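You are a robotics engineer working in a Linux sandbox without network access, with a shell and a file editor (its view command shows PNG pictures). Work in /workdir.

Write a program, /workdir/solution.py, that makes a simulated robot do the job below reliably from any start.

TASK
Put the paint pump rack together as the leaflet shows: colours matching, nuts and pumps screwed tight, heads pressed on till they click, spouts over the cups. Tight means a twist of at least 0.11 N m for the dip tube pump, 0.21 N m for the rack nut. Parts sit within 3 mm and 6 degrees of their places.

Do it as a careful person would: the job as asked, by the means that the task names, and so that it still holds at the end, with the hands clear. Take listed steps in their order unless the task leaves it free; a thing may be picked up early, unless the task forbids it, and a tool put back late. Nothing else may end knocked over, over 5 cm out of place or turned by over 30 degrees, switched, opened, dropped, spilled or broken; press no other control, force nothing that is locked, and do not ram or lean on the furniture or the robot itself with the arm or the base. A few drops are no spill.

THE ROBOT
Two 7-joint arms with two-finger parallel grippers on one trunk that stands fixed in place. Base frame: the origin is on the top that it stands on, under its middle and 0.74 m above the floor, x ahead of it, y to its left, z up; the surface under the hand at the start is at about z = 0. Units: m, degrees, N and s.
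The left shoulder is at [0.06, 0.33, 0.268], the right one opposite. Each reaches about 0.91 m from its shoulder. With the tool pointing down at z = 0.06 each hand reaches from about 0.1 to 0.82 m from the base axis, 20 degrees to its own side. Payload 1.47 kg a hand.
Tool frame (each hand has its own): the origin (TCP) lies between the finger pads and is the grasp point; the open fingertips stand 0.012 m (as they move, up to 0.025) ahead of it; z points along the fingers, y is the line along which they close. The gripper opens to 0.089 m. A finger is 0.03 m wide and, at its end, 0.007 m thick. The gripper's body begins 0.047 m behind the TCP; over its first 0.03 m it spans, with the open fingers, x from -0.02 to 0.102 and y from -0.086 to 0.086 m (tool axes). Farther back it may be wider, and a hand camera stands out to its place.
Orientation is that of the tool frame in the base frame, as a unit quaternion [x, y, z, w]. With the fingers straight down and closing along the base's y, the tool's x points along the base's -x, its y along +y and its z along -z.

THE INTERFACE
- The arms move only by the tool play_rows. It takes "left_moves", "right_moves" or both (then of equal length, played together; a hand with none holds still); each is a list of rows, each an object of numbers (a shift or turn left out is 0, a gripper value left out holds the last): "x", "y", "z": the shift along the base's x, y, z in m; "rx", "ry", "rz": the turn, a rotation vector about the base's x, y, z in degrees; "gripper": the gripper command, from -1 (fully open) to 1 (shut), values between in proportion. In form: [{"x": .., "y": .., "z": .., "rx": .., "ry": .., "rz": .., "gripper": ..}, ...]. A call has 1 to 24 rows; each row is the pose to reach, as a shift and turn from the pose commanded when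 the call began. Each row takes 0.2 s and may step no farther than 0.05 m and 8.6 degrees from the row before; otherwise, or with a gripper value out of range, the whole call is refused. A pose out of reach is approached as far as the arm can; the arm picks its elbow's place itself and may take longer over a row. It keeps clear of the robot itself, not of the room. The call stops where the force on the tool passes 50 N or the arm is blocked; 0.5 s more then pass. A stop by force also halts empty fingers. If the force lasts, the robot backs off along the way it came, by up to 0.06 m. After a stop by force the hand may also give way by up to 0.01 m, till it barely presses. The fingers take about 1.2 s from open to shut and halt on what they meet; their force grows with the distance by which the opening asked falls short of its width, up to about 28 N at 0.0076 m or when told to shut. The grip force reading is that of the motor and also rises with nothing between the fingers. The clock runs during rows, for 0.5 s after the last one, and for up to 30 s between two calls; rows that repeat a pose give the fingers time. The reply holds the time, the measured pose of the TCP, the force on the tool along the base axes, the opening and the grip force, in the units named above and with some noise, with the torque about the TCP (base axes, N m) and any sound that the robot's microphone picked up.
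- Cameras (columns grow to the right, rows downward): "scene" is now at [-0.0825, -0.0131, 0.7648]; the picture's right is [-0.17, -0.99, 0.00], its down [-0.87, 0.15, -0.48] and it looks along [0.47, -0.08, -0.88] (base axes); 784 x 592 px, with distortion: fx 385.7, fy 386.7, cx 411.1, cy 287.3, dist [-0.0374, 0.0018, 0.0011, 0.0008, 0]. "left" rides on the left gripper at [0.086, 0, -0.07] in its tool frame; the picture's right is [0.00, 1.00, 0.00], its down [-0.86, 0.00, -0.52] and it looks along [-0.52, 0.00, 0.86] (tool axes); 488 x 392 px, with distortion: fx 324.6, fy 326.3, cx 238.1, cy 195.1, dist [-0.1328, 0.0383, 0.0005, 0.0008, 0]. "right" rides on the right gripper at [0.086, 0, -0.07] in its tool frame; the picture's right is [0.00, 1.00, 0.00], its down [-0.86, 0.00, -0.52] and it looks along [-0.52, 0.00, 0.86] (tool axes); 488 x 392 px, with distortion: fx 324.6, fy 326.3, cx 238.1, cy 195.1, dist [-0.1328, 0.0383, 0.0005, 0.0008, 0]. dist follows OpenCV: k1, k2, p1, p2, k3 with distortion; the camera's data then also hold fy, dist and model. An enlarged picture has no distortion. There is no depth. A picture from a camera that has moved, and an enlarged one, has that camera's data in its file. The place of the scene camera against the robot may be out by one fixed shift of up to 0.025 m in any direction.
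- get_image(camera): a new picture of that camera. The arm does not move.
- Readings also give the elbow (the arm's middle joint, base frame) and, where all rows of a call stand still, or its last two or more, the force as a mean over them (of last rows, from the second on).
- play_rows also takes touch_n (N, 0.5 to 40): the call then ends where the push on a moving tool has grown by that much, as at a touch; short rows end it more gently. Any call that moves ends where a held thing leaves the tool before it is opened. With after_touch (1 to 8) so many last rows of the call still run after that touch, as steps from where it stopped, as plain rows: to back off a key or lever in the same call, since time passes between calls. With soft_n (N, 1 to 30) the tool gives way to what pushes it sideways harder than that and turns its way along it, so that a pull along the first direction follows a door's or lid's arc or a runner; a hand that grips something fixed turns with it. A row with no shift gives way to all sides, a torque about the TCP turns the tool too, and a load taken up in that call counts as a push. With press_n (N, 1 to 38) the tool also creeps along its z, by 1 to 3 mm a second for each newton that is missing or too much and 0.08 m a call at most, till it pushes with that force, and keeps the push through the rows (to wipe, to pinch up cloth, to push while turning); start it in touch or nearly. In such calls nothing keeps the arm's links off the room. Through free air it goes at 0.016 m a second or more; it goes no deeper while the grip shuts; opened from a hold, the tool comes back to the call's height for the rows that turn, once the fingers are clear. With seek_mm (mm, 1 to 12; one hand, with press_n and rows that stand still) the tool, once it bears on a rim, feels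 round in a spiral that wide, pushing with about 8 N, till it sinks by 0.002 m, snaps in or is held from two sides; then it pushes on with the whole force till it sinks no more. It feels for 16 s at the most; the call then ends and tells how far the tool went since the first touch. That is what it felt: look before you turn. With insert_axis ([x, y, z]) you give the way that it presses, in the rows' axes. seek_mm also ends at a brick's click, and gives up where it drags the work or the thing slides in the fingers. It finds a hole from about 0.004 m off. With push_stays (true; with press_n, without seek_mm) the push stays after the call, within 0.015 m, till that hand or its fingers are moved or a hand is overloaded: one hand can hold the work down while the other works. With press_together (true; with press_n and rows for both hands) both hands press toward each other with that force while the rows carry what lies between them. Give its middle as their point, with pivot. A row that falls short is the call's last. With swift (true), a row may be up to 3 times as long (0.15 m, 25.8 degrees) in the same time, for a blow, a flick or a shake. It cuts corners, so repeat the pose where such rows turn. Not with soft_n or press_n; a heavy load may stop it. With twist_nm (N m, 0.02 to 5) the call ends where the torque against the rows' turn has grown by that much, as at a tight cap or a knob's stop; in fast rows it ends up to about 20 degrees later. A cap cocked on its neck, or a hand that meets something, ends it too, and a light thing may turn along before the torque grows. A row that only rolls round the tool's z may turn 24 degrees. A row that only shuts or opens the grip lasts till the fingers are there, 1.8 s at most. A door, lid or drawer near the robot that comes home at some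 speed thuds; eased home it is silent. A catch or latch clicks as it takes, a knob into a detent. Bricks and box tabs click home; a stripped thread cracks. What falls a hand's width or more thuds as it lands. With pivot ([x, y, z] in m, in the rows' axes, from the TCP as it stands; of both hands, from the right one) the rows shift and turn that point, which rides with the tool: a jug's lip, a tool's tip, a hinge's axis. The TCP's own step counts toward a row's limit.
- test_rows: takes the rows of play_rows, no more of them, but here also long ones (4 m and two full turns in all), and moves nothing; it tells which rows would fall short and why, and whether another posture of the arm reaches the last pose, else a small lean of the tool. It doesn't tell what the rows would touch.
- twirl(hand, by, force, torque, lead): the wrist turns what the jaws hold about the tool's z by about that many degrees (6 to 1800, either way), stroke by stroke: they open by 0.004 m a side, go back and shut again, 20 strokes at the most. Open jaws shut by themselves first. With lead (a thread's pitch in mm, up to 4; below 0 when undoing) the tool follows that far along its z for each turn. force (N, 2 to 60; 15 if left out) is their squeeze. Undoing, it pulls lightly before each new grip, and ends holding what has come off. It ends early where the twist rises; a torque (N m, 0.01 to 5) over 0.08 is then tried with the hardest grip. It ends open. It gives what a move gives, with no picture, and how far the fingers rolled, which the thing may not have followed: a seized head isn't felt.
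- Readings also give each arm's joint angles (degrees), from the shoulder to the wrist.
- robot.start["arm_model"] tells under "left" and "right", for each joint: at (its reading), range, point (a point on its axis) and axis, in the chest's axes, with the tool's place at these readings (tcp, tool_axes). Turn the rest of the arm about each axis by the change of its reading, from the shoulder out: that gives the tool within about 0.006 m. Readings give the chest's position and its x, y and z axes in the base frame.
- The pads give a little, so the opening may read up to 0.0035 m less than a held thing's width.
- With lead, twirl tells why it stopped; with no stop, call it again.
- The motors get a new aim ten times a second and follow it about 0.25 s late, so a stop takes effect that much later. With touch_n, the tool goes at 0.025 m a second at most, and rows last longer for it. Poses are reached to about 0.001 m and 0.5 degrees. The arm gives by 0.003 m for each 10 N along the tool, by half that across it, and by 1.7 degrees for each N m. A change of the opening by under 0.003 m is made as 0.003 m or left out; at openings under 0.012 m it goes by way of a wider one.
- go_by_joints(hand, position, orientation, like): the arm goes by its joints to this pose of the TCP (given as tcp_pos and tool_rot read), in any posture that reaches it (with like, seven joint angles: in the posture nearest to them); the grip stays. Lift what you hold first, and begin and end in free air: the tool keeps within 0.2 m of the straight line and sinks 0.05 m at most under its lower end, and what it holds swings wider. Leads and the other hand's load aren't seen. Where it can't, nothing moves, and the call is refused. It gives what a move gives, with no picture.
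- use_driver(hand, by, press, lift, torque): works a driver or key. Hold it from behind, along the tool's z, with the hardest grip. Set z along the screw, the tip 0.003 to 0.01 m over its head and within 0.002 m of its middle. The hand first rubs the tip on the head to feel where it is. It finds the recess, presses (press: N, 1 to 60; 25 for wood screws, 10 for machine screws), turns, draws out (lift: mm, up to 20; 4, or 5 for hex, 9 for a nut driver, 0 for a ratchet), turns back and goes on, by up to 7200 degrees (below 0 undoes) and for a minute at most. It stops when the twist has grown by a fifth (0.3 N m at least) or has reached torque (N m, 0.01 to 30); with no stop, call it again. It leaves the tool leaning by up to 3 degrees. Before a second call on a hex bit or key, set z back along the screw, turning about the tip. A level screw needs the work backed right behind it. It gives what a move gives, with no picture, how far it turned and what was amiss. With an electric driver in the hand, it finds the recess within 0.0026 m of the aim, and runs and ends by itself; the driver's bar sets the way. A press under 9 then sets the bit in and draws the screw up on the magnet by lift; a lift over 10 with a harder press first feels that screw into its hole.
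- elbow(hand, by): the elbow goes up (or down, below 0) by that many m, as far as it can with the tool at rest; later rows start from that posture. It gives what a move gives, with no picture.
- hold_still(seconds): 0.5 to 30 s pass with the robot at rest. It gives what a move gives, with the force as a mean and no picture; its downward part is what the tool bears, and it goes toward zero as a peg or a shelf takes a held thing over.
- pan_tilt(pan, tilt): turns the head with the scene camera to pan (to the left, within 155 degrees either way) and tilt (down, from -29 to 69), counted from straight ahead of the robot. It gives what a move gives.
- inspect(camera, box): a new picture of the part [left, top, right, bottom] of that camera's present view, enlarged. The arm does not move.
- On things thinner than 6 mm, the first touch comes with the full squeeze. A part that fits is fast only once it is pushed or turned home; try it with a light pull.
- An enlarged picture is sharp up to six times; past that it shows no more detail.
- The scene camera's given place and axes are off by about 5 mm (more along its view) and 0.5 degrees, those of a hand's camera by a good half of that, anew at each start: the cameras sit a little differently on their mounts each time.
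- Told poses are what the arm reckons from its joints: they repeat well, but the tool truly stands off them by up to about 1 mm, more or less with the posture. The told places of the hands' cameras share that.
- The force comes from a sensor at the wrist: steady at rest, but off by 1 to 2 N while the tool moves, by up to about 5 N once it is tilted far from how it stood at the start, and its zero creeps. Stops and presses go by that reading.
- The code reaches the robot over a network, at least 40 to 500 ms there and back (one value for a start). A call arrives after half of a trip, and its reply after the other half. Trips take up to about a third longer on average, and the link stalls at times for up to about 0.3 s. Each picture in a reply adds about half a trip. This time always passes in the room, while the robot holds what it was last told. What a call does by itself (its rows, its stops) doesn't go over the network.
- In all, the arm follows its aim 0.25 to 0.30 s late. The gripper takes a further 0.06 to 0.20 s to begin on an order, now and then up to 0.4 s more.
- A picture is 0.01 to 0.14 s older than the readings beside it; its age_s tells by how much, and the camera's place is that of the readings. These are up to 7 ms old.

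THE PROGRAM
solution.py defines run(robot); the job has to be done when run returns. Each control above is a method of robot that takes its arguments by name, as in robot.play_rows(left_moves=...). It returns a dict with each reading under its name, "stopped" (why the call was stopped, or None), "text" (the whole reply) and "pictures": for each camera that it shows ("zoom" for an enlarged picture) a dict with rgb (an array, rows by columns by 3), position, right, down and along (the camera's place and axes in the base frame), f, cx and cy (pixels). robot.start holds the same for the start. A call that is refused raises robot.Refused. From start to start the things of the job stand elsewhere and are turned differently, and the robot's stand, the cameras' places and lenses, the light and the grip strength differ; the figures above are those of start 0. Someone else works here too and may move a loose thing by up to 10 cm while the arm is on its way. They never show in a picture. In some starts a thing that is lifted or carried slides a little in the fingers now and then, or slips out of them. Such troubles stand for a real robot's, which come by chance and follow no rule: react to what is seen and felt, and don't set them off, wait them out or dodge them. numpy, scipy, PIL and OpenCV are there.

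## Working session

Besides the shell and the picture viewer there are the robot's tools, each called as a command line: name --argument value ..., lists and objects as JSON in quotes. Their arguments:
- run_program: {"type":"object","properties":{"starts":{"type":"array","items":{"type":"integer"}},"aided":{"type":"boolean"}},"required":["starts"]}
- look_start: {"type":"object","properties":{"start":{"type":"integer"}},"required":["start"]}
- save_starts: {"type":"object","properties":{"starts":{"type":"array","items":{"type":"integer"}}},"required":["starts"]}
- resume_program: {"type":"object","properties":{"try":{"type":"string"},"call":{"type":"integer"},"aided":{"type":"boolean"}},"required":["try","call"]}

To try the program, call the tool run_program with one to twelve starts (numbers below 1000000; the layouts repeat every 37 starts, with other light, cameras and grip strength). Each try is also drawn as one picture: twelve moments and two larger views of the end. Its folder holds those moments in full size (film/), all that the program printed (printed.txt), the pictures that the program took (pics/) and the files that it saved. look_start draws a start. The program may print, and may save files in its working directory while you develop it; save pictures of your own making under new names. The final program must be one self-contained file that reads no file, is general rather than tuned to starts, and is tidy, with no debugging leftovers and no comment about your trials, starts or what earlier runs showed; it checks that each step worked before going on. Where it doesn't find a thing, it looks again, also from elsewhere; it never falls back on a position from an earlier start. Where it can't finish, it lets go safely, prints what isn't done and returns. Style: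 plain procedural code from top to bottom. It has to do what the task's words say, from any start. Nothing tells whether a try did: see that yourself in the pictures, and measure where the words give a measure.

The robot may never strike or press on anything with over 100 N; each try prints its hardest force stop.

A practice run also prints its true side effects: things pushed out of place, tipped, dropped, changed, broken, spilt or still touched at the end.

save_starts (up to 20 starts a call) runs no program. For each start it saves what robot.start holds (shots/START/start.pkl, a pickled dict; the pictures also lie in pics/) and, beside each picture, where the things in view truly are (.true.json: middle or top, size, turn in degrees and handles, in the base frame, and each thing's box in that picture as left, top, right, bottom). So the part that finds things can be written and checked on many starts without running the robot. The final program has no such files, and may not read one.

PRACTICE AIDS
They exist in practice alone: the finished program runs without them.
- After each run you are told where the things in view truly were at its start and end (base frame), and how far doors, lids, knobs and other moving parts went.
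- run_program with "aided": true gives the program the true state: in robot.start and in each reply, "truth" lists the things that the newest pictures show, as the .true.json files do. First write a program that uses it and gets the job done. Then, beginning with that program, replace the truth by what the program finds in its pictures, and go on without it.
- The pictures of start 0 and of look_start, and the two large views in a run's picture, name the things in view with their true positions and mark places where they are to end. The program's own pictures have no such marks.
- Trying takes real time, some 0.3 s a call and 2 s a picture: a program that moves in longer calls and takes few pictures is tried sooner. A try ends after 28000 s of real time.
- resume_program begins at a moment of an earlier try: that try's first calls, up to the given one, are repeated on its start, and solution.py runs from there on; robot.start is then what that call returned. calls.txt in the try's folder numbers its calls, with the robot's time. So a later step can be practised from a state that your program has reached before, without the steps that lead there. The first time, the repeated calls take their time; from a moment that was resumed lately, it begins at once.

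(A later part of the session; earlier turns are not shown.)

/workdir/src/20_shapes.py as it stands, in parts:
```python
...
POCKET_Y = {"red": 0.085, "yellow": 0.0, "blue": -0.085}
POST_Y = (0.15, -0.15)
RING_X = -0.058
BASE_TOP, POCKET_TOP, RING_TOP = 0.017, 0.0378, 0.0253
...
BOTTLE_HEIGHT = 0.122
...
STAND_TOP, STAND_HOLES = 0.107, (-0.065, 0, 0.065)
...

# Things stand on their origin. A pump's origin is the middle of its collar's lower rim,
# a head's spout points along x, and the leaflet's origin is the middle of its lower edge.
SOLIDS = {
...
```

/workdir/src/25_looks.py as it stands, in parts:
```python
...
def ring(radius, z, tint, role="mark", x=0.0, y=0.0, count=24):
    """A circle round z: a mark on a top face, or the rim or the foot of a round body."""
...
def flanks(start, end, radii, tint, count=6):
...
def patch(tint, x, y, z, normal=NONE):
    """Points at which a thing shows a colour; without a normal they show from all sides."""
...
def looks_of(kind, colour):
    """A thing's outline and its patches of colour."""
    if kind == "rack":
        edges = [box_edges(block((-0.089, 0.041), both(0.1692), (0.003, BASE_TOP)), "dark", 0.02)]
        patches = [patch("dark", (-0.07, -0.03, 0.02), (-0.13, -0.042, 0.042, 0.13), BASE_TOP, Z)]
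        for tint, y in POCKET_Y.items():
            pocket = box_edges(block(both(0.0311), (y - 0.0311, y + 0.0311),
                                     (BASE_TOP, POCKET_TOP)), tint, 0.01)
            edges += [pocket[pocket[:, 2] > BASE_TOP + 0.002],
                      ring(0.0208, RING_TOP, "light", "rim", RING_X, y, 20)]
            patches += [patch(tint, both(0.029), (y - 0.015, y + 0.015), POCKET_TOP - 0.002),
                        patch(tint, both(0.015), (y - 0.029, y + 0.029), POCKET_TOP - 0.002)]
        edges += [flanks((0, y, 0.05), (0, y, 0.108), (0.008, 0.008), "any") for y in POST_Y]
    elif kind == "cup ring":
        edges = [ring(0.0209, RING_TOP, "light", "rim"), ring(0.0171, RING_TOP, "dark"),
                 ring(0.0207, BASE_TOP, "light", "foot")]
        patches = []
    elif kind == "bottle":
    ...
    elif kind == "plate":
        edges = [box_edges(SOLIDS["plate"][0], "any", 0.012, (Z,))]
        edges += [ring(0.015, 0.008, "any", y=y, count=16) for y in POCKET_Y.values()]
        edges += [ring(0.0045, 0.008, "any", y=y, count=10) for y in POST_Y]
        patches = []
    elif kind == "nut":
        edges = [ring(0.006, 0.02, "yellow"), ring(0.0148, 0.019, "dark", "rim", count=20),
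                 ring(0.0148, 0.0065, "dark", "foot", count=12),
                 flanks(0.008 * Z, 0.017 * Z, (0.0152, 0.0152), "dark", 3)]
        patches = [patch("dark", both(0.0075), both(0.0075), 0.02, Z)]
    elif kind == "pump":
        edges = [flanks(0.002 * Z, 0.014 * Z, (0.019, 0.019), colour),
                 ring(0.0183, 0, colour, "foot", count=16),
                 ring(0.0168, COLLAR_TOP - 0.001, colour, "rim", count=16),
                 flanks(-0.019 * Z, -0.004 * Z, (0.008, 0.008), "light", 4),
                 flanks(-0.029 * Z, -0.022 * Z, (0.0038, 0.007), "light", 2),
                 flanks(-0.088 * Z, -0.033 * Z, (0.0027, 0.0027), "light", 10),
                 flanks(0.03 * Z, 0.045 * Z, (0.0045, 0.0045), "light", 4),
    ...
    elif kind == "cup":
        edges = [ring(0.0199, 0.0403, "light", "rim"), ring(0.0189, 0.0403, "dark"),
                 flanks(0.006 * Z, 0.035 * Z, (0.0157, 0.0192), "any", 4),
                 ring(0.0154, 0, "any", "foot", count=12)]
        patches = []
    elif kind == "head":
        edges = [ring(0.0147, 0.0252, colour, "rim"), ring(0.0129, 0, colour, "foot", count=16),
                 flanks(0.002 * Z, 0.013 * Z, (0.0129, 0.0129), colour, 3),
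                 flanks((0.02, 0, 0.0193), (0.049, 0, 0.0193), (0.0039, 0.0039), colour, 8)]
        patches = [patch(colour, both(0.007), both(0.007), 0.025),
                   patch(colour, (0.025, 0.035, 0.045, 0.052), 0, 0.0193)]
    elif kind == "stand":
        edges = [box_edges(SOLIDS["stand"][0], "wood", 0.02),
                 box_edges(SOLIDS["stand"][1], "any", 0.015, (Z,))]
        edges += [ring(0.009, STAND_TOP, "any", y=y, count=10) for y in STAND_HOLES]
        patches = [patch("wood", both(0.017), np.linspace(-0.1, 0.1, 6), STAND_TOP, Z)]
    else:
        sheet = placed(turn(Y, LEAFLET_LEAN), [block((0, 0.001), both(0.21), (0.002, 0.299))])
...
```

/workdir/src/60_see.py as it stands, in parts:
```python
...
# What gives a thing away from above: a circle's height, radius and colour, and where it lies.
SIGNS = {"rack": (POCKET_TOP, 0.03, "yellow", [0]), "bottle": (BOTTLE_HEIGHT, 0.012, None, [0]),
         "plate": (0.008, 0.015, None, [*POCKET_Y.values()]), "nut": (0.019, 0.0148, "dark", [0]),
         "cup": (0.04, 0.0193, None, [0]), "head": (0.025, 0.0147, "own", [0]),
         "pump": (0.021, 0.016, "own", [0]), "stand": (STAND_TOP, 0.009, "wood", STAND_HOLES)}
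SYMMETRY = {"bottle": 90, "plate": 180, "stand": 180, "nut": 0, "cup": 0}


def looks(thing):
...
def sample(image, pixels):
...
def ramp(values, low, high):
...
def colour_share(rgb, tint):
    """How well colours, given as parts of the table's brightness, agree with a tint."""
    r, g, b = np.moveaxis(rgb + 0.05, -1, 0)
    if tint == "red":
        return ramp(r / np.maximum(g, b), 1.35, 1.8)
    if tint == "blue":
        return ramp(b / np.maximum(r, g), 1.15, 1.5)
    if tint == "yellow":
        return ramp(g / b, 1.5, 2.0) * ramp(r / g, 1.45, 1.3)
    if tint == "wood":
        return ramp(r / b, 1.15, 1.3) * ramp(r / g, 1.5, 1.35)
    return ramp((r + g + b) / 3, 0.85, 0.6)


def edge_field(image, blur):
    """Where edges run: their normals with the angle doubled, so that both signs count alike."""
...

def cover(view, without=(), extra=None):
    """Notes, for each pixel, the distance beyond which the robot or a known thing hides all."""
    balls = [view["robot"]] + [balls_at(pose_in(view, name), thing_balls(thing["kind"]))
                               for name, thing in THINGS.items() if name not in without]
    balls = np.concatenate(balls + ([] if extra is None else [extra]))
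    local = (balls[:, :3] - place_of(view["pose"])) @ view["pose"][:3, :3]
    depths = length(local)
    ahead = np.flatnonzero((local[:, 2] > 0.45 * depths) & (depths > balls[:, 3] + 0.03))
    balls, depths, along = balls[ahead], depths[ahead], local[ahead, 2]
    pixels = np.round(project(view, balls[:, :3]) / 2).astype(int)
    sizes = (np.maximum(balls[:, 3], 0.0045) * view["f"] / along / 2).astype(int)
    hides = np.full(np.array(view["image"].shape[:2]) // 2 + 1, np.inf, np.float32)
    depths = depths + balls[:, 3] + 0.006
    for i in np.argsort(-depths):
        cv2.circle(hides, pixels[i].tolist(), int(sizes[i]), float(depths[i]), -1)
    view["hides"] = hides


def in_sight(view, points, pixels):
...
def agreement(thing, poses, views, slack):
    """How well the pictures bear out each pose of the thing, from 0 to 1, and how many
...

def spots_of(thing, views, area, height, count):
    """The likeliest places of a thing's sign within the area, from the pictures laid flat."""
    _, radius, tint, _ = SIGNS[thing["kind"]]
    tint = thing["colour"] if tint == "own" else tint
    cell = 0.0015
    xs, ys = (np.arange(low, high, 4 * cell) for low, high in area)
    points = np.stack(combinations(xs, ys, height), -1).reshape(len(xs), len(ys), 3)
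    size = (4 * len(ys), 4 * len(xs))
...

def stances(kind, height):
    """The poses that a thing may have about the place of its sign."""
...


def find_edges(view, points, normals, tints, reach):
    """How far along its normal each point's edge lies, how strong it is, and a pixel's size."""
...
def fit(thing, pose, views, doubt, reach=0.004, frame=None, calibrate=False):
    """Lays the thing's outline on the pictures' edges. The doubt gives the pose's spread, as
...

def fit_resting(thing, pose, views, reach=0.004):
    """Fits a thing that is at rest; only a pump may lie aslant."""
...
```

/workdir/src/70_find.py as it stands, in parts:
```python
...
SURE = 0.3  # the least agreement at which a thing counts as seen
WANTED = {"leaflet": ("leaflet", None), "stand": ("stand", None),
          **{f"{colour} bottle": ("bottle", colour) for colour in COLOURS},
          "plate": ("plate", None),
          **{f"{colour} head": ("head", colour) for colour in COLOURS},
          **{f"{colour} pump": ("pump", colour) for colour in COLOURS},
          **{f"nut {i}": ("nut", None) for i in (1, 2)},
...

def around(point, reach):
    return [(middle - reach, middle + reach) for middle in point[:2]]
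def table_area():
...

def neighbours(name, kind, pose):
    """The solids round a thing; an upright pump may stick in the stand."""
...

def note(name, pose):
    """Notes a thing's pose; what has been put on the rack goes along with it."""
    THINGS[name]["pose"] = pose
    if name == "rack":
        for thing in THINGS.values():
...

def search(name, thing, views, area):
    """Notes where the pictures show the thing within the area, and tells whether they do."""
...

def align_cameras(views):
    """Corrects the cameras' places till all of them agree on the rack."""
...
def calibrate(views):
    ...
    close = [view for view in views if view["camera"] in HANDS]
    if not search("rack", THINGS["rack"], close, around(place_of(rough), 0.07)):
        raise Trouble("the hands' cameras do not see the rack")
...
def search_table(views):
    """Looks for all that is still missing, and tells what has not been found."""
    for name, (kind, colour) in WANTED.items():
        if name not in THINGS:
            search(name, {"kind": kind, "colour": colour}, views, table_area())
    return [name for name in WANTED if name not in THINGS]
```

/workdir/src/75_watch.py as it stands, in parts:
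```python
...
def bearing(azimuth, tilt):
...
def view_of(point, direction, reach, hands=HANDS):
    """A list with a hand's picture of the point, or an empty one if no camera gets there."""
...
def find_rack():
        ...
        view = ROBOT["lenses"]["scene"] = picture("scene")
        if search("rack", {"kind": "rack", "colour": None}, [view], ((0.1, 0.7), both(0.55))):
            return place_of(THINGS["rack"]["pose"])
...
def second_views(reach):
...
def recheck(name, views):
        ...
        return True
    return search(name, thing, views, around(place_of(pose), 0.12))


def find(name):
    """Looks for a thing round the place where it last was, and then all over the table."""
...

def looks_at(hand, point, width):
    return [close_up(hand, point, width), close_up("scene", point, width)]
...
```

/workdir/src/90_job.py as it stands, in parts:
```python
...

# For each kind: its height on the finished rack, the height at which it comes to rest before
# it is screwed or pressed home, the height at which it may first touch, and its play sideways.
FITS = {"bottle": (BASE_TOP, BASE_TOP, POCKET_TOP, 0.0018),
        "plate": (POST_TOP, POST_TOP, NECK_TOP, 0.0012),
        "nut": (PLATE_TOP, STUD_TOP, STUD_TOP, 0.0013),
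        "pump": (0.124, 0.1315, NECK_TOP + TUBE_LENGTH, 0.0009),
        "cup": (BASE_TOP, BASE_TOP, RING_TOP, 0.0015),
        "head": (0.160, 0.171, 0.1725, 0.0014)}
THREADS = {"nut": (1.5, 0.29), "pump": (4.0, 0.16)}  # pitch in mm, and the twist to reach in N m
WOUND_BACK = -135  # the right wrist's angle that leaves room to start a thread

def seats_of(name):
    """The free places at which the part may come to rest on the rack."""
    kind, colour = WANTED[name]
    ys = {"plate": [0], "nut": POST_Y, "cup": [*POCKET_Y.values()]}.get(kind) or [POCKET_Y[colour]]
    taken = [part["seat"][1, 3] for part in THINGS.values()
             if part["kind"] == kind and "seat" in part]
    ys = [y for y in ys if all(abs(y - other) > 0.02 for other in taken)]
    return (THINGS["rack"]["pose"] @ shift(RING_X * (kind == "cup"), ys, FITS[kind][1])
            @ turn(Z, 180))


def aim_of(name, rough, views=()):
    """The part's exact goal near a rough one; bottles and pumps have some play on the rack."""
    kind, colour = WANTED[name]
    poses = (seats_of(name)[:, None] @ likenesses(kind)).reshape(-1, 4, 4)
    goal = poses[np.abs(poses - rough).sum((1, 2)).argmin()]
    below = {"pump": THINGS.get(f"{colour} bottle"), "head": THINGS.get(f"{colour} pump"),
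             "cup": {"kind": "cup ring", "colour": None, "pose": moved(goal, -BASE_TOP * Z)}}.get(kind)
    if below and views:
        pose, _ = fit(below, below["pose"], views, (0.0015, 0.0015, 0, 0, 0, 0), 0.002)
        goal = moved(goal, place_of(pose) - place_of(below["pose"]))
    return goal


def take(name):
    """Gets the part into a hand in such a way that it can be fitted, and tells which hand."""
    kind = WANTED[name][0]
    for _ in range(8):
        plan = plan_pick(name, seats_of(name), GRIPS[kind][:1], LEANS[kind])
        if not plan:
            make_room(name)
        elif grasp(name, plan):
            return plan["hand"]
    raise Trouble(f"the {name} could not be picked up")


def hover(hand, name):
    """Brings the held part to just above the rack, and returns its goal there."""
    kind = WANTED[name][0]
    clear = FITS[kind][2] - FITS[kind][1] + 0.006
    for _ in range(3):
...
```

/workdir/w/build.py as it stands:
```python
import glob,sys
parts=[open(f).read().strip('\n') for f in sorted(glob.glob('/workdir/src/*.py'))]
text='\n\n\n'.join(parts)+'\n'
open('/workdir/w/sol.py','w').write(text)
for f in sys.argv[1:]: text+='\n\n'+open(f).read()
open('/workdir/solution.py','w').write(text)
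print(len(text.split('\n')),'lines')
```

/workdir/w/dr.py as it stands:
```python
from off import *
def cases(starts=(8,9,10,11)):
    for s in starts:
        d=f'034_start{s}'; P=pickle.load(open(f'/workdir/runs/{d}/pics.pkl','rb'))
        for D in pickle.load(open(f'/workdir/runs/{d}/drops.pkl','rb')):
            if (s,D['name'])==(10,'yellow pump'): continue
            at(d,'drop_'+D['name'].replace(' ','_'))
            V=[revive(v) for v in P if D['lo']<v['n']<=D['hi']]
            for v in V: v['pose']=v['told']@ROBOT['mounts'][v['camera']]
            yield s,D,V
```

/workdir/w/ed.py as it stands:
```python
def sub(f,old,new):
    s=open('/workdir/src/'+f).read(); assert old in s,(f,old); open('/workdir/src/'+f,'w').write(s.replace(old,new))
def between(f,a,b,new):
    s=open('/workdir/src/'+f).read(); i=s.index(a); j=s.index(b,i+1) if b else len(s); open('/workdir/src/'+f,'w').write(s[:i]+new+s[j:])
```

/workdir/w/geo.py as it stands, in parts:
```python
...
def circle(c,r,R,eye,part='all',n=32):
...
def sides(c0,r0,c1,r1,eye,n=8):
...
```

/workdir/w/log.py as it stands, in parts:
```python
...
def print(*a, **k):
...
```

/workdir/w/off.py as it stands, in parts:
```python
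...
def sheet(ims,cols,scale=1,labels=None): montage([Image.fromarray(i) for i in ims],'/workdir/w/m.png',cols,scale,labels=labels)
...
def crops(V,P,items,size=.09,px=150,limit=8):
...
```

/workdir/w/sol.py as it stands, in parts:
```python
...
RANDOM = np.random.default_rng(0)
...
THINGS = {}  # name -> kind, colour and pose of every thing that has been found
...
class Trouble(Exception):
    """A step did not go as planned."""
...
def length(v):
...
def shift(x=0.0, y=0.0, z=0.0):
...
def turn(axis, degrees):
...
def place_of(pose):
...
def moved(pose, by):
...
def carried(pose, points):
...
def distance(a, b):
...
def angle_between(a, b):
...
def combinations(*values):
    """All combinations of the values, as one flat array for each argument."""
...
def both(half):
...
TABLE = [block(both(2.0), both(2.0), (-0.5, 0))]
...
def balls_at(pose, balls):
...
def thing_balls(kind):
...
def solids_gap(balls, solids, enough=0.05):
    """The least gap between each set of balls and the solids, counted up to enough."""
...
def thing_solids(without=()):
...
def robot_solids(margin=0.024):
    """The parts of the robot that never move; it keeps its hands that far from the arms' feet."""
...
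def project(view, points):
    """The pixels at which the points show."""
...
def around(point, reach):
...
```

View /workdir/w/m.png

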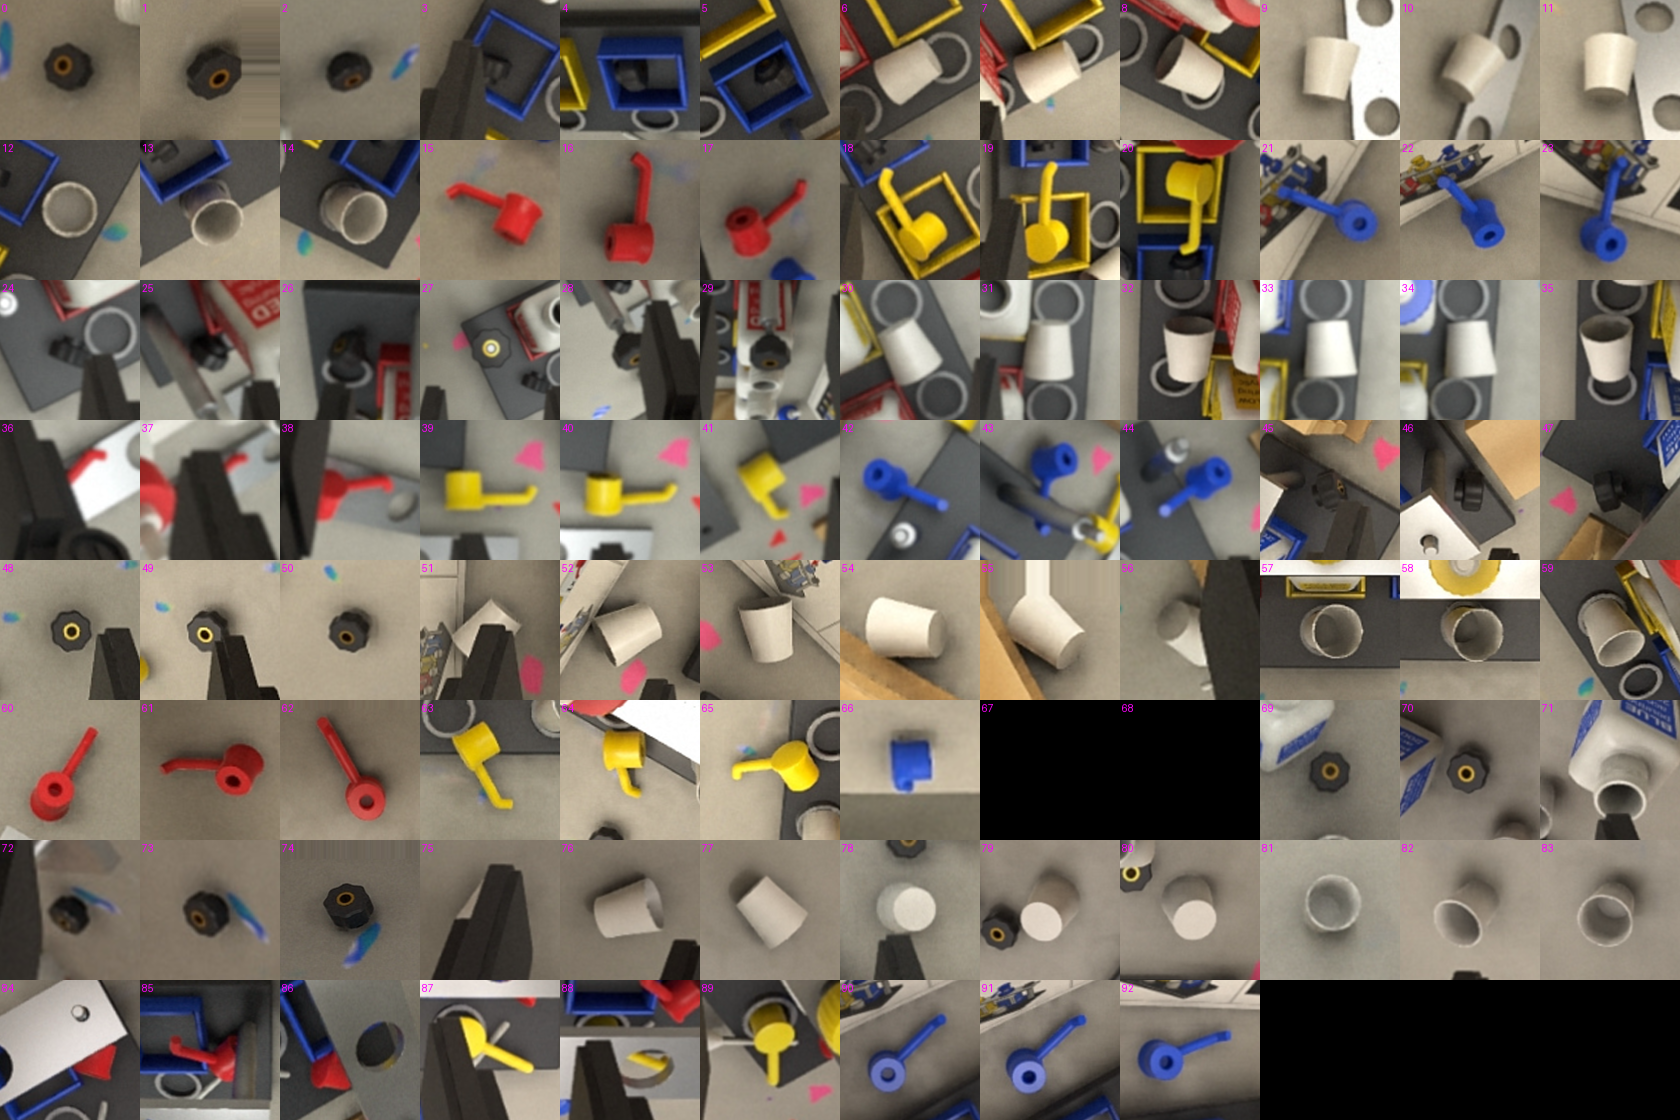

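```bash
cd /workdir/w && cat > t.py <<'E'
from ed import *
sub('25_looks.py','''                 flanks(0.008 * Z, 0.017 * Z, (0.0152, 0.0152), "dark", 3)]
        patches = [patch("dark", both(0.0075), both(0.0075), 0.02, Z)]''','''                 flanks(0.008 * Z, 0.017 * Z, (0.0152, 0.0152), "dark", 3),
                 ring(0.011, 0, "dark", "foot", count=12)]
        patches = [patch("dark", both(0.0075), both(0.0075), z, side)
                   for z, side in ((0.02, Z), (0.0065, -Z))]
        patches += [patch("dark", *0.015 * side[:2], 0.013, side) for side in (X, -X, Y, -Y)]''')
sub('25_looks.py','''                 flanks((0.02, 0, 0.0193), (0.049, 0, 0.0193), (0.0039, 0.0039), colour, 8)]''','''                 flanks((0.02, 0, 0.0193), (0.049, 0, 0.0193), (0.0039, 0.0039), colour, 8),
                 flanks((0.0555, 0, 0.015), (0.0575, 0, 0.01), (0.0035, 0.0035), colour, 2)]''')
sub('25_looks.py','''patch(colour, both(0.007), both(0.007), 0.025),''','''patch(colour, both(0.007), both(0.007), 0.02),''')
sub('60_see.py','''    return ramp((r + g + b) / 3, 0.85, 0.6)''','''    return ramp((r + g + b) / 3, *((1.0, 1.25) if tint == "light" else (0.85, 0.6)))''')
open('/workdir/src/65_hunt.py','w').write('''# A thing that has fallen may lie anywhere and anyhow. Its heart is the height, on its axis, of
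# the point that shows its colour best.
HEARTS = {"bottle": 0.05, "plate": 0.004, "nut": 0.012, "pump": 0.01, "cup": 0.02, "head": 0.015}


def likely_hearts(thing, views, area, solids, count):
    """Random points just off a surface, most of them where all pictures show the thing's colour."""
    tint = {"nut": "dark", "cup": "light"}.get(thing["kind"], thing["colour"])
    points = np.stack(combinations(*(np.arange(*span, 0.007) for span in (*area, (0.004, 0.19)))), -1)
    gaps = solids_gap(np.c_[points, np.zeros(len(points))][:, None], solids, 0.04)
    least = 0.4 * min(HEARTS[thing["kind"]], 0.03)
    points = points[(gaps > least) & (gaps < 0.035)]
    sums, counts = np.zeros((2, len(points)))
    for view in views:
        pixels = project(view, points)
        shows = in_sight(view, points, pixels)
        edges = cv2.GaussianBlur(length(edge_field(view["image"], 1)), (0, 0), 10)
        signs = ramp(edges, 0, 0.15) * (colour_share(view["image"], tint) if tint else 1)
        sums += shows * sample(np.float32(cv2.blur(signs, (7, 7))), pixels)
        counts += shows
    weights = (sums / (counts + 0.7)) ** 5 + 1e-12
    return points[RANDOM.choice(len(points), count, p=weights / weights.sum())]


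def shaken(poses, metres, degrees):
    """The poses, each shifted and turned at random by anything up to about that much."""
    sizes = 8 ** -RANDOM.random((2, len(poses), 1))
    by, spin = sizes * RANDOM.normal(size=(2, len(poses), 3))
    steps = shift(*metres * by.T)
    steps[:, :3, :3] = Rotation.from_rotvec(degrees * spin, degrees=True).as_matrix()
    return poses @ steps


def evidence(thing, poses, views, slack):
    """The pictures' agreement with each pose, counting for less where they show little of it."""
    scores, seen = np.concatenate([agreement(thing, part, views, slack)
                                   for part in np.array_split(poses, len(poses) // 4000 + 1)], 1)
    return scores * seen / (seen + 0.5)


def fallen_candidates(thing, views, area, solids):
    """As candidates, for a thing in any pose: random guesses, of which the best are bred on."""
    kind, count = thing["kind"], 40000
    body, balls = shift(z=-HEARTS[kind]), thing_balls(kind)
    tilts, rolls = RANDOM.choice((0, 90, 90, 90, 180), count), 90 * RANDOM.integers(4, size=count)
    poses = (shift(*likely_hearts(thing, views, area, solids, count).T)
             @ turn(Z, 360 * RANDOM.random(count)) @ turn(Y, tilts * (kind != "plate")) @ turn(Z, rolls))
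    poses = shaken(poses, 0.004, 40)
    for slack, keep in ((0.004, 300), (0.003, 150), (0.002, 60), (0.0015, 30), (0.0012, 8)):
        gaps = solids_gap(balls_at(poses @ body, balls[::len(balls) // 12 + 1]), solids)
        poses = poses[gaps > -0.004 - slack]
        if not len(poses):
            return []
        poses = poses[np.argsort(-evidence(thing, poses @ body, views, slack))]
        cells = np.c_[place_of(poses) / 0.012, 2 * poses[:, :3, 2]].round()
        best = poses[np.sort(np.unique(cells, axis=0, return_index=True)[1])[:keep]]
        poses = np.r_[best, shaken(np.repeat(best, 6000 // max(keep, 60), 0), 2 * slack, 50)]
    poses = np.array([fit(thing, pose @ body, views, (0.004,) * 3 + (8,) * 3, 0.003, pose)[0]
                      for pose in best])
    scores = evidence(thing, poses, views, 0.0006)
    return [(scores[i], poses[i]) for i in np.argsort(-scores)]
''')
E
python3 t.py; cd ..; python3 w/build.py; cd w; cat > t2.py <<'E'
from dr import *
import time
CEN={'bottle':(0,0,.061),'plate':(0,0,.004),'nut':(0,0,.01),'pump':(0,0,-0.022),'cup':(0,0,.02),'head':(.023,0,.0137)}
ims=[]
for s,D,V in cases(eval(sys.argv[1])):
    th=D['thing']; t=time.time()
    if len(sys.argv)>2 and th['kind'] not in sys.argv[2]: continue
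    for v in V: cover(v)
    c=fallen_candidates(th,V,around(D['p'],0.27),thing_solids()+robot_solids(0)+TABLE)
    T=np.array(D['truth']['centre'])
    errs=[length(carried(p,np.array([CEN[th['kind']]]))[0]-T)*1e3 for _,p in c]
    alt=[sc for (sc,p),e in zip(c,errs) if e>15]
    print(s,D['name'],'score %.2f err %.1f tilt %.0f/%.0f alt %.2f'%(c[0][0],errs[0],angle_between(c[0][1][:3,2],Z),D['truth']['tilt'],max(alt+[0])),'minerr %.1f'%min(errs),'%.0fs'%(time.time()-t),flush=True)
E
(python3 t2.py "(8,10)" > o1.txt 2>&1 &) ; python3 t2.py "(9,11)" > o2.txt 2>&1; sleep 45; cat o1.txt o2.txt
```

```text
2005 lines
8 yellow bottle score 0.66 err 1.7 tilt 91/90 alt 0.00 minerr 1.7 6s
8 blue bottle score 0.59 err 2.1 tilt 91/90 alt 0.41 minerr 1.2 4s
8 nut 1 score 0.68 err 2.1 tilt 2/0 alt 0.64 minerr 2.1 5s
8 nut 2 score 0.60 err 102.1 tilt 148/90 alt 0.60 minerr 69.1 5s
8 red pump score 0.33 err 59.9 tilt 150/13 alt 0.33 minerr 38.0 5s
8 yellow pump score 0.75 err 1.4 tilt 90/90 alt 0.00 minerr 1.4 3s
8 blue pump score 0.69 err 1.4 tilt 90/90 alt 0.39 minerr 1.4 4s
8 cup 1 score 0.75 err 0.8 tilt 101/100 alt 0.00 minerr 0.8 4s
8 cup 2 score 0.51 err 1.1 tilt 84/84 alt 0.41 minerr 1.1 4s
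8 cup 3 score 0.46 err 186.0 tilt 107/0 alt 0.46 minerr 185.6 4s
8 red head score 0.75 err 2.3 tilt 86/85 alt 0.00 minerr 2.3 4s
8 yellow head score 0.63 err 2.3 tilt 54/55 alt 0.40 minerr 2.0 4s
8 blue head score 0.72 err 1.5 tilt 145/145 alt 0.00 minerr 1.4 4s
10 nut 1 score 0.57 err 79.0 tilt 143/90 alt 0.57 minerr 79.0 5s
10 nut 2 score 0.78 err 0.7 tilt 4/0 alt 0.66 minerr 0.7 5s
10 red pump score 0.26 err 299.1 tilt 59/0 alt 0.26 minerr 32.3 4s
10 cup 1 score 0.45 err 228.7 tilt 158/84 alt 0.45 minerr 226.9 4s
10 cup 2 score 0.50 err 367.9 tilt 162/84 alt 0.50 minerr 364.3 4s
10 cup 3 score 0.74 err 1.7 tilt 22/18 alt 0.55 minerr 1.7 4s
10 red head score 0.78 err 1.4 tilt 180/180 alt 0.00 minerr 1.3 4s
10 yellow head score 0.75 err 2.2 tilt 86/86 alt 0.00 minerr 0.9 5s
10 blue head score 0.28 err 430.7 tilt 68/85 alt 0.28 minerr 421.3 4s
9 plate score 0.39 err 119.2 tilt 26/0 alt 0.39 minerr 119.2 4s
9 nut 1 score 0.62 err 121.6 tilt 151/90 alt 0.62 minerr 35.8 5s
9 nut 2 score 0.62 err 197.1 tilt 142/0 alt 0.62 minerr 143.5 5s
9 red pump score 0.30 err 25.3 tilt 48/0 alt 0.30 minerr 23.8 4s
9 yellow pump score 0.72 err 0.6 tilt 90/90 alt 0.00 minerr 0.6 4s
9 blue pump score 0.24 err 34.7 tilt 68/0 alt 0.24 minerr 26.3 4s
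9 cup 1 score 0.67 err 1.6 tilt 97/96 alt 0.00 minerr 1.6 4s
9 cup 2 score 0.66 err 1.1 tilt 84/83 alt 0.00 minerr 1.1 4s
9 red head score 0.72 err 0.7 tilt 78/77 alt 0.00 minerr 0.6 4s
9 yellow head score 0.75 err 1.8 tilt 85/85 alt 0.00 minerr 1.4 4s
9 blue head score 0.72 err 1.4 tilt 155/155 alt 0.00 minerr 1.2 4s
11 nut 1 score 0.69 err 1.9 tilt 7/0 alt 0.65 minerr 1.9 5s
11 nut 2 score 0.63 err 407.1 tilt 135/0 alt 0.63 minerr 406.5 5s
11 red pump score 0.66 err 1.4 tilt 80/80 alt 0.41 minerr 1.2 3s
11 yellow pump score 0.28 err 40.4 tilt 76/0 alt 0.28 minerr 33.6 4s
11 blue pump score 0.63 err 1.6 tilt 91/91 alt 0.00 minerr 1.1 4s
11 cup 1 score 0.51 err 0.6 tilt 84/84 alt 0.00 minerr 0.3 3s
11 cup 2 score 0.53 err 1.3 tilt 179/180 alt 0.42 minerr 1.3 4s
11 cup 3 score 0.41 err 323.9 tilt 160/0 alt 0.41 minerr 311.3 3s
11 red head score 0.62 err 2.4 tilt 83/85 alt 0.00 minerr 2.4 4s
11 yellow head score 0.67 err 1.5 tilt 10/0 alt 0.00 minerr 1.5 4s
11 blue head score 0.63 err 1.7 tilt 180/180 alt 0.00 minerr 1.6 5s
```

```bash
cd /workdir/w && cat > t.py <<'E'
from dr import *
ims=[]
for s,D,V in cases():
    if (s,D['name']) not in ((8,'nut 2'),(10,'nut 1'),(9,'nut 1'),(11,'nut 2'),(9,'nut 2'),(8,'cup 3'),(10,'cup 1'),(10,'cup 2'),(11,'cup 3'),(9,'plate')): continue
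    th=D['thing']
    for v in V: cover(v)
    c=fallen_candidates(th,V,around(D['p'],0.27),thing_solids()+robot_solids(0)+TABLE)
    p=c[0][1]; print(s,D['name'],c[0][0],place_of(p).round(3), agreement(th,p[None],V,.0006))
    ims+=crops(V,place_of(p@shift(z=HEARTS[th['kind']])),[(th,p)],size=.09 if th['kind']!='plate' else .4,px=140,limit=5)
sheet(ims,10)
E
python3 t.py
```

```text
8 nut 2 0.6132484463336711 [ 0.346 -0.13   0.035] (array([0.7034]), array([3.4009]))
8 cup 3 0.4613826011944533 [ 0.474 -0.019  0.032] (array([0.5538]), array([2.5]))
9 plate 0.7243676552762739 [ 0.278 -0.079  0.   ] (array([0.7619]), array([9.6591]))
9 nut 1 0.6296318851303915 [ 0.389 -0.04   0.034] (array([0.7431]), array([2.7703]))
9 nut 2 0.6193543587859239 [ 0.389 -0.041  0.033] (array([0.7319]), array([2.7477]))
10 nut 1 0.5878020013329253 [0.348 0.003 0.034] (array([0.7157]), array([2.2973]))
10 cup 1 0.48867267604999454 [0.412 0.104 0.179] (array([0.566]), array([3.1618]))
10 cup 2 0.4997878524438115 [0.395 0.096 0.178] (array([0.5965]), array([2.598]))
11 nut 2 0.6447783067422657 [ 0.316 -0.008  0.034] (array([0.7602]), array([2.7928]))
11 cup 3 0.432197528685528 [ 0.226 -0.12   0.03 ] (array([0.4976]), array([3.3088]))
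```

View /workdir/w/m.png

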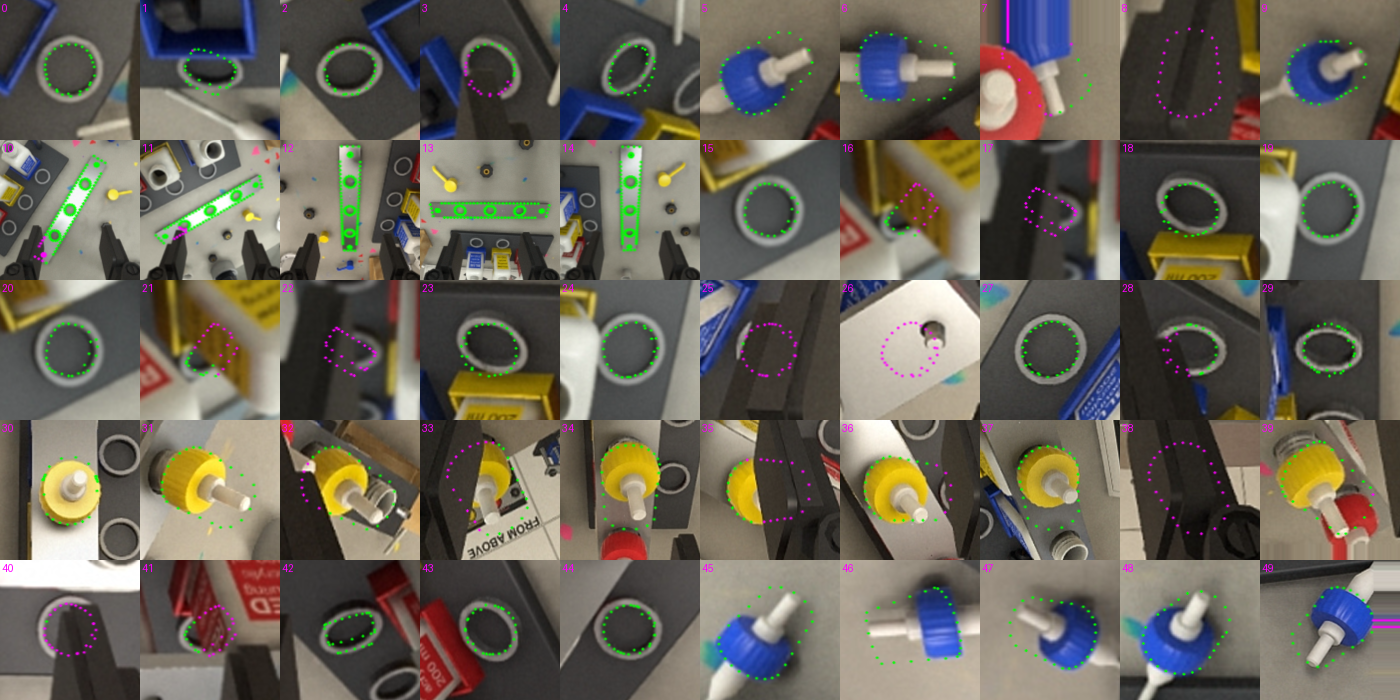

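```bash
cd /workdir/w && cat > t.py <<'E'
from ed import *
sub('25_looks.py','''                      ring(0.0208, RING_TOP, "light", "rim", RING_X, y, 20)]''','''                      ring(0.0208, RING_TOP, "light", "rim", RING_X, y, 20)]''')
between('60_see.py','SIGNS = {','SYMMETRY','''SIGNS = {"rack": (POCKET_TOP, 0.03, "yellow", [0]), "bottle": (BOTTLE_HEIGHT, 0.012, None, [0]),
         "plate": (0.008, 0.015, None, [*POCKET_Y.values()]), "nut": (0.019, 0.0148, "dark", [0]),
         "cup": (0.04, 0.0193, None, [0]), "head": (0.025, 0.0147, "own", [0]),
         "pump": (0.021, 0.016, "own", [0]), "stand": (STAND_TOP, 0.009, "wood", STAND_HOLES)}
# A part's heart is the height, on its axis, of the point that shows its colour from most sides.
HEARTS = {"bottle": 0.05, "plate": 0.004, "nut": 0.012, "pump": 0.01, "cup": 0.02, "head": 0.015}
''')
sub('60_see.py','''def cover(view, without=(), extra=None):''','''def cover(view, without=()):''')
sub('60_see.py','''    balls = np.concatenate(balls + ([] if extra is None else [extra]))''','''    balls = np.concatenate(balls)''')
sub('60_see.py','''def spots_of(thing, views, area, height, count):''','''def evidence(thing, poses, views, slack):
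    """The pictures' agreement with each pose, counting for less where they show little of it."""
    scores, seen = np.concatenate([agreement(thing, part, views, slack)
                                   for part in np.array_split(poses, len(poses) // 4000 + 1)], 1)
    return scores * seen / (seen + 0.3)


def spots_of(thing, views, area, count):''')
sub('60_see.py','''    _, radius, tint, _ = SIGNS''','''    height, radius, tint, _ = SIGNS''')
between('60_see.py','def stances(','def find_edges(','''def stances(kind):
    """The poses that a thing may have on the table about the place of its sign."""
    if kind == "pump":
        x, y, yaw, tilt = combinations(*[(-0.004, 0, 0.004)] * 2, range(0, 360, 6), (82, 90))
        return shift(x, y, SIGNS[kind][0]) @ turn(Z, yaw) @ turn(Y, tilt) @ shift(z=-HEARTS[kind])
    step = {"rack": 3, "plate": 1.5, "stand": 3}.get(kind, 6)
    yaw, y = combinations(np.arange(0, SYMMETRY.get(kind, 360) + 0.1, step), SIGNS[kind][3])
    return turn(Z, yaw) @ shift(y=y)


''')
between('60_see.py','def fit_resting(',None,'''def stands(pose):
    """Whether a thing is upright on the table."""
    return abs(pose[2, 3]) < 0.0005 and pose[2, 2] > 0.9999


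def fit_resting(thing, pose, views, reach=0.004):
    """Fits a thing that is at rest; one that stands on the table stays upright."""
    if stands(pose):
        return fit(thing, pose, views, (0.01, 0.01, 0, 0, 0, 8), reach)[0]
    heart = shift(*place_of(pose @ shift(z=HEARTS[thing["kind"]])))
    return fit(thing, pose, views, (0.01, 0.01, 0.004, 8, 8, 8), reach, heart)[0]


def plain_candidates(thing, views, area):
    """Poses at which the thing may rest on the table within the area, in its usual stance."""
    kind = thing["kind"]
    if kind == "leaflet":
        x, y, yaw = combinations(np.arange(0.06, 0.3, 0.01), np.arange(-0.2, 0.2, 0.01),
                                 range(-12, 13, 3))
        groups = [moved(shift(x, y) @ turn(Z, yaw), place_of(THINGS["rack"]["pose"]))]
        slack = 0.005
    elif kind == "rack" and any("seat" in part for part in THINGS.values()):
        x, y = combinations(*[np.arange(-0.12, 0.121, 0.008)] * 2)
        groups = [moved(thing["pose"] @ turn(Z, yaw), np.c_[x, y, 0 * x])
                  for yaw in range(-28, 29, 4)]
        slack = 0.004
    else:
        count = 6 if kind in ("pump", "head", "rack") else 16
        groups = [moved(stances(kind), spot) for spot in spots_of(thing, views, area, count)]
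        slack = 0.002
    if not groups:
        return []
    scores = agreement(thing, np.concatenate(groups), views, slack)[0].reshape(len(groups), -1)
    return [fit_resting(thing, groups[i][scores[i].argmax()], views, 2.5 * slack)
            for i in np.argsort(-scores.max(1))[:5]]
''')
import os; os.remove('/workdir/src/65_hunt.py')
between('70_find.py','def neighbours(','def note(','''def seats_of(name):
    """The free places at which the part may come to rest on the rack."""
    kind, colour = WANTED[name]
    ys = {"plate": [0], "nut": POST_Y, "cup": [*POCKET_Y.values()]}.get(kind) or [POCKET_Y[colour]]
    taken = [part["seat"][1, 3] for part in THINGS.values()
             if part["kind"] == kind and "seat" in part]
    ys = [y for y in ys if all(abs(y - other) > 0.02 for other in taken)]
    return (THINGS["rack"]["pose"] @ shift(RING_X * (kind == "cup"), ys, FITS[kind][1])
            @ turn(Z, 180))


def berths(name):
    """The places at which a loose part may stick in something: its seats, or holes of the stand."""
    if WANTED[name][0] == "pump" and "stand" in THINGS:
        return np.r_[seats_of(name), THINGS["stand"]["pose"] @ shift(0, STAND_HOLES, STAND_TOP)]
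    return seats_of(name)


def sticks(name, poses):
    near = distance(poses[..., None, :, :], berths(name)).min(-1) < 0.013
    return near & (poses[..., 2, 2] > 0.9)


def has_room(name, poses, tolerance):
    """Whether the part would be clear of all known things at these poses, or in a berth."""
    balls = thing_balls(WANTED[name][0])
    gaps = solids_gap(balls_at(poses, balls[::len(balls) // 20 + 1]),
                      thing_solids((name,)) + robot_solids(0) + TABLE)
    return (gaps > -tolerance) | sticks(name, poses)


def likely_hearts(name, views, area, count):
    """Random points just off a surface, most of them where all pictures show the part's colour."""
    kind, colour = WANTED[name]
    tint = {"nut": "dark", "cup": "light"}.get(kind, colour)
    points = np.stack(combinations(*(np.arange(*span, 0.007) for span in (*area, (0.004, 0.19)))), -1)
    gaps = solids_gap(np.c_[points, np.zeros(len(points))][:, None], thing_solids((name,)) + TABLE)
    points = points[(gaps > min(0.4 * HEARTS[kind], 0.012)) & (gaps < 0.035)]
    sums, counts = np.zeros((2, len(points)))
    for view in views:
        pixels = project(view, points)
        shows = in_sight(view, points, pixels)
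        edges = cv2.GaussianBlur(length(edge_field(view["image"], 1)), (0, 0), 10)
        signs = ramp(edges, 0, 0.15) * (colour_share(view["image"], tint) if tint else 1)
        sums += shows * sample(np.float32(cv2.blur(signs, (7, 7))), pixels)
        counts += shows
    weights = (sums / (counts + 0.7)) ** 5 + 1e-12
    return points[RANDOM.choice(len(points), count, p=weights / weights.sum())]


def shaken(poses, metres, degrees):
    """The poses, each shifted and turned at random by anything up to about that much."""
    by, spin = RANDOM.normal(size=(2, len(poses), 3)) / 20 ** RANDOM.random((2, len(poses), 3))
    steps = shift(*(metres * by).T)
    steps[:, :3, :3] = Rotation.from_rotvec(degrees * spin, degrees=True).as_matrix()
    return poses @ steps


def fallen_candidates(name, thing, views, area):
    """Poses at which a part may lie anyhow: random guesses, of which the best are bred on."""
    kind, count = thing["kind"], 50000
    heart, body = shift(z=HEARTS[kind]), shift(z=-HEARTS[kind])
    tilts = RANDOM.choice((0, 90, 90, 90, 180), count) * (kind != "plate")
    poses = (shift(*likely_hearts(name, views, area, count).T) @ turn(Z, 360 * RANDOM.random(count))
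             @ turn(Y, tilts) @ turn(Z, 90 * RANDOM.integers(4, size=count)))
    inside = [(np.abs(place_of(berth)[:2] - np.mean(area, 1)) < np.ptp(area, axis=1) / 2).all()
              for berth in berths(name)]
    poses = np.r_[shaken(poses, 0.006, 50),
                  shaken(np.repeat(berths(name)[inside], 500, 0) @ heart, 0.012, 40)]
    reach = (0.012, 0.1 if kind == "plate" else 0.012, 0.012)
    for slack, keep in ((0.004, 300), (0.003, 150), (0.002, 80), (0.002, 40), (0.0015, 8)):
        poses = poses[has_room(name, poses @ body, 0.004 + slack)]
        poses = poses[np.argsort(-evidence(thing, poses @ body, views, slack))]
        cells = np.c_[place_of(poses) / 0.012, 2 * poses[:, :3, 2]].round()
        best = poses[np.sort(np.unique(cells, axis=0, return_index=True)[1])[:keep]]
        poses = np.r_[best, shaken(np.repeat(best, 6000 // keep, 0), reach, 60)]
    return [fit_resting(thing, pose, views, 0.003) for pose in best @ body]


def without_rings(view):
    """The view with the rack's cup rings blanked out; their dark insides look like nuts."""
    rims = np.concatenate([ring(0.018, RING_TOP, "any", x=RING_X, y=y) for y in POCKET_Y.values()])
    points, hides = carried(THINGS["rack"]["pose"], rims[:, :3]), view["hides"].copy()
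    pixels = project(view, points)
    size = 0.002 * view["f"] / distance(view["pose"], THINGS["rack"]["pose"])
    for pixel in pixels[in_sight(view, points, pixels)]:
        cv2.circle(hides, (pixel / 2).round().astype(int).tolist(), round(size), 0, -1)
    return dict(view, hides=hides)


''')
between('70_find.py','def search(','def align_cameras(','''def best_match(name, views, area, fallen=False):
    """The evidence for the thing's likeliest pose within the area, and that pose."""
    thing = THINGS.get(name) or new_thing(name)
    for view in views:
        cover(view, (name,))
    poses = plain_candidates(thing, views, area)
    if thing["kind"] in HEARTS:
        views = [*map(without_rings, views)] if thing["kind"] == "nut" else views
        if fallen or thing["kind"] == "pump":
            poses += fallen_candidates(name, thing, views, area)
        poses = [pose for pose in poses if has_room(name, pose, 0.006)]
    if not poses:
        return 0, None
    scores = evidence(thing, np.array(poses), views, 0.0006) * [1 + 0.1 * stands(p) for p in poses]
    return scores.max(), poses[scores.argmax()]


def search(name, views, area, fallen=False):
    """Notes where the pictures show the thing within the area, and tells whether they do."""
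    score, pose = best_match(name, views, area, fallen)
    if score > SURE:
        note(name, pose)
    return score > SURE


''')
sub('70_find.py','''    THINGS[name]["pose"] = pose
    if name == "rack":''','''    THINGS.setdefault(name, new_thing(name))["pose"] = pose
    if name == "rack":''')
sub('70_find.py','''def around(point''','''def new_thing(name):
    return dict(zip(("kind", "colour"), WANTED[name]))


def around(point''')
sub('70_find.py','WANTED = {"leaflet": ("leaflet", None), "stand": ("stand", None),','WANTED = {**{name: (name, None) for name in ("rack", "leaflet", "stand")},')
sub('70_find.py','search("rack", THINGS["rack"], close,','search("rack", close,')
sub('70_find.py','''    for name, (kind, colour) in WANTED.items():
        if name not in THINGS:
            search(name, {"kind": kind, "colour": colour}, views, table_area())''','''    for name in WANTED:
        if name not in THINGS:
            search(name, views, table_area())''')
sub('75_watch.py','search("rack", {"kind": "rack", "colour": None}, [view],','search("rack", [view],')
sub('75_watch.py','return search(name, thing, views, around(place_of(pose), 0.12))','return search(name, views, around(place_of(pose), 0.12), not stands(pose))')
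between('75_watch.py','def find(name)','def looks_at(','''def views_round(point, reach, directions):
    return [view for azimuth, tilt in directions
            for view in view_of(point, bearing(azimuth, tilt), reach)]


def confirm(name, views, area):
    """Takes a closer look at the best match for a thing, and notes it if that bears it out."""
    score, pose = best_match(name, views, area, True)
    if score < 0.7 * SURE:
        return False
    heart = place_of(pose @ shift(z=HEARTS.get(WANTED[name][0], 0.03)))
    close = views_round(heart, 0.24 + 0.1 * (name in ("rack", "plate")), ((60, 30), (180, 30), (300, 30)))
    views += close
    score, pose = best_match(name, close, around(heart, 0.1 if name == "plate" else 0.04), True)
    if score > 1.4 * SURE:
        note(name, pose)
    return score > 1.4 * SURE


def find(name):
    """Looks for a thing round the place where it last was, then all over the table, and then
    into the nooks of the rack and the stand. Returns the pictures that it has taken."""
    views, last = [], THINGS.get(name)
    if last:
        if name != "rack":
            del THINGS[name]
        place = place_of(last["pose"]) * (1, 1, 0) + 0.02 * Z
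        views += views_round(place, 0.36, ((0, 0), (0, 35), (120, 35), (240, 35)))
        if confirm(name, views, around(place, 0.22)):
            return views
    views += second_views(0.38)
    if confirm(name, views, table_area()):
        return views
    for host in [host for host in ("rack", "stand") if host in THINGS]:
        place = place_of(THINGS[host]["pose"]) + 0.02 * Z
        views += views_round(place, 0.33, [(azimuth, 55) for azimuth in range(0, 360, 45)])
        if confirm(name, views, around(place, 0.25)):
            return views
    raise Trouble(f"the {name} is nowhere to be seen")


''')
s=open('/workdir/src/90_job.py').read()
i=s.index('# For each kind: its height'); j=s.index('THREADS = ')
fits=s[i:j]
sub('90_job.py',fits,'')
between('90_job.py','def seats_of(','def aim_of(','')
sub('20_shapes.py','# Things stand on their origin.',fits+'\n# Things stand on their origin.')
E
python3 t.py; cd ..; python3 w/build.py; cd w; cat > t2.py <<'E'
from dr import *
import time
CEN={'bottle':(0,0,.061),'plate':(0,0,.004),'nut':(0,0,.01),'pump':(0,0,-0.022),'cup':(0,0,.02),'head':(.023,0,.0137)}
out={}
for s,D,V in cases(eval(sys.argv[1])):
    th=D['thing']; t=time.time()
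    if len(sys.argv)>2 and th['kind'] not in sys.argv[2]: continue
    # earlier dropped things at their found poses
    for (s2,n2),p2 in out.items():
        if s2==s: THINGS[n2]['pose']=p2
    T=np.array(D['truth']['centre'])
    sc,p=best_match(D['name'],V,around(D['p'],0.27),True)
    err=length(carried(p,np.array([CEN[th['kind']]]))[0]-T)*1e3
    if err<6: out[s,D['name']]=p
    if err>3 or sc<0.55: print(s,D['name'],'score %.2f err %.1f tilt %.0f/%.0f'%(sc,err,angle_between(p[:3,2],Z),D['truth']['tilt']),place_of(p).round(3),'%.0fs'%(time.time()-t),flush=True)
pickle.dump(out,open('fallen_%s.pkl'%eval(sys.argv[1])[0],'wb')); print(len(out))
E
(python3 t2.py "(8,10)" > o1.txt 2>&1 &) ; python3 t2.py "(9,11)" > o2.txt 2>&1; sleep 20; cat o1.txt o2.txt
```

```text
2062 lines
8 nut 2 score 0.28 err 317.5 tilt 131/90 [ 0.419 -0.441  0.028] 9s
8 red pump score 0.36 err 5.7 tilt 20/13 [0.408 0.038 0.137] 8s
8 cup 2 score 0.52 err 1.1 tilt 84/84 [ 0.216 -0.054  0.015] 8s
8 yellow head score 0.45 err 225.0 tilt 47/55 [0.524 0.131 0.073] 9s
10 nut 1 score 0.30 err 157.4 tilt 160/90 [0.347 0.091 0.044] 10s
10 red pump score 0.49 err 1.1 tilt 1/0 [0.413 0.179 0.132] 9s
10 cup 1 score 0.50 err 229.9 tilt 163/84 [0.41  0.105 0.177] 7s
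10 cup 2 score 0.54 err 369.8 tilt 151/84 [0.392 0.097 0.179] 7s
10 blue head score 0.30 err 467.3 tilt 70/85 [ 0.436 -0.346  0.005] 7s
16
9 nut 1 score 0.46 err 1.2 tilt 88/90 [0.413 0.076 0.029] 10s
9 red pump score 0.39 err 1.8 tilt 3/0 [0.459 0.046 0.132] 8s
9 blue pump score 0.36 err 4.2 tilt 6/0 [ 0.446 -0.126  0.133] 9s
11 yellow pump score 0.44 err 2.6 tilt 5/0 [ 0.378 -0.088  0.133] 7s
11 cup 1 score 0.52 err 1.3 tilt 84/84 [0.362 0.438 0.017] 5s
11 cup 2 score 0.54 err 1.3 tilt 179/180 [0.362 0.155 0.041] 6s
22
```

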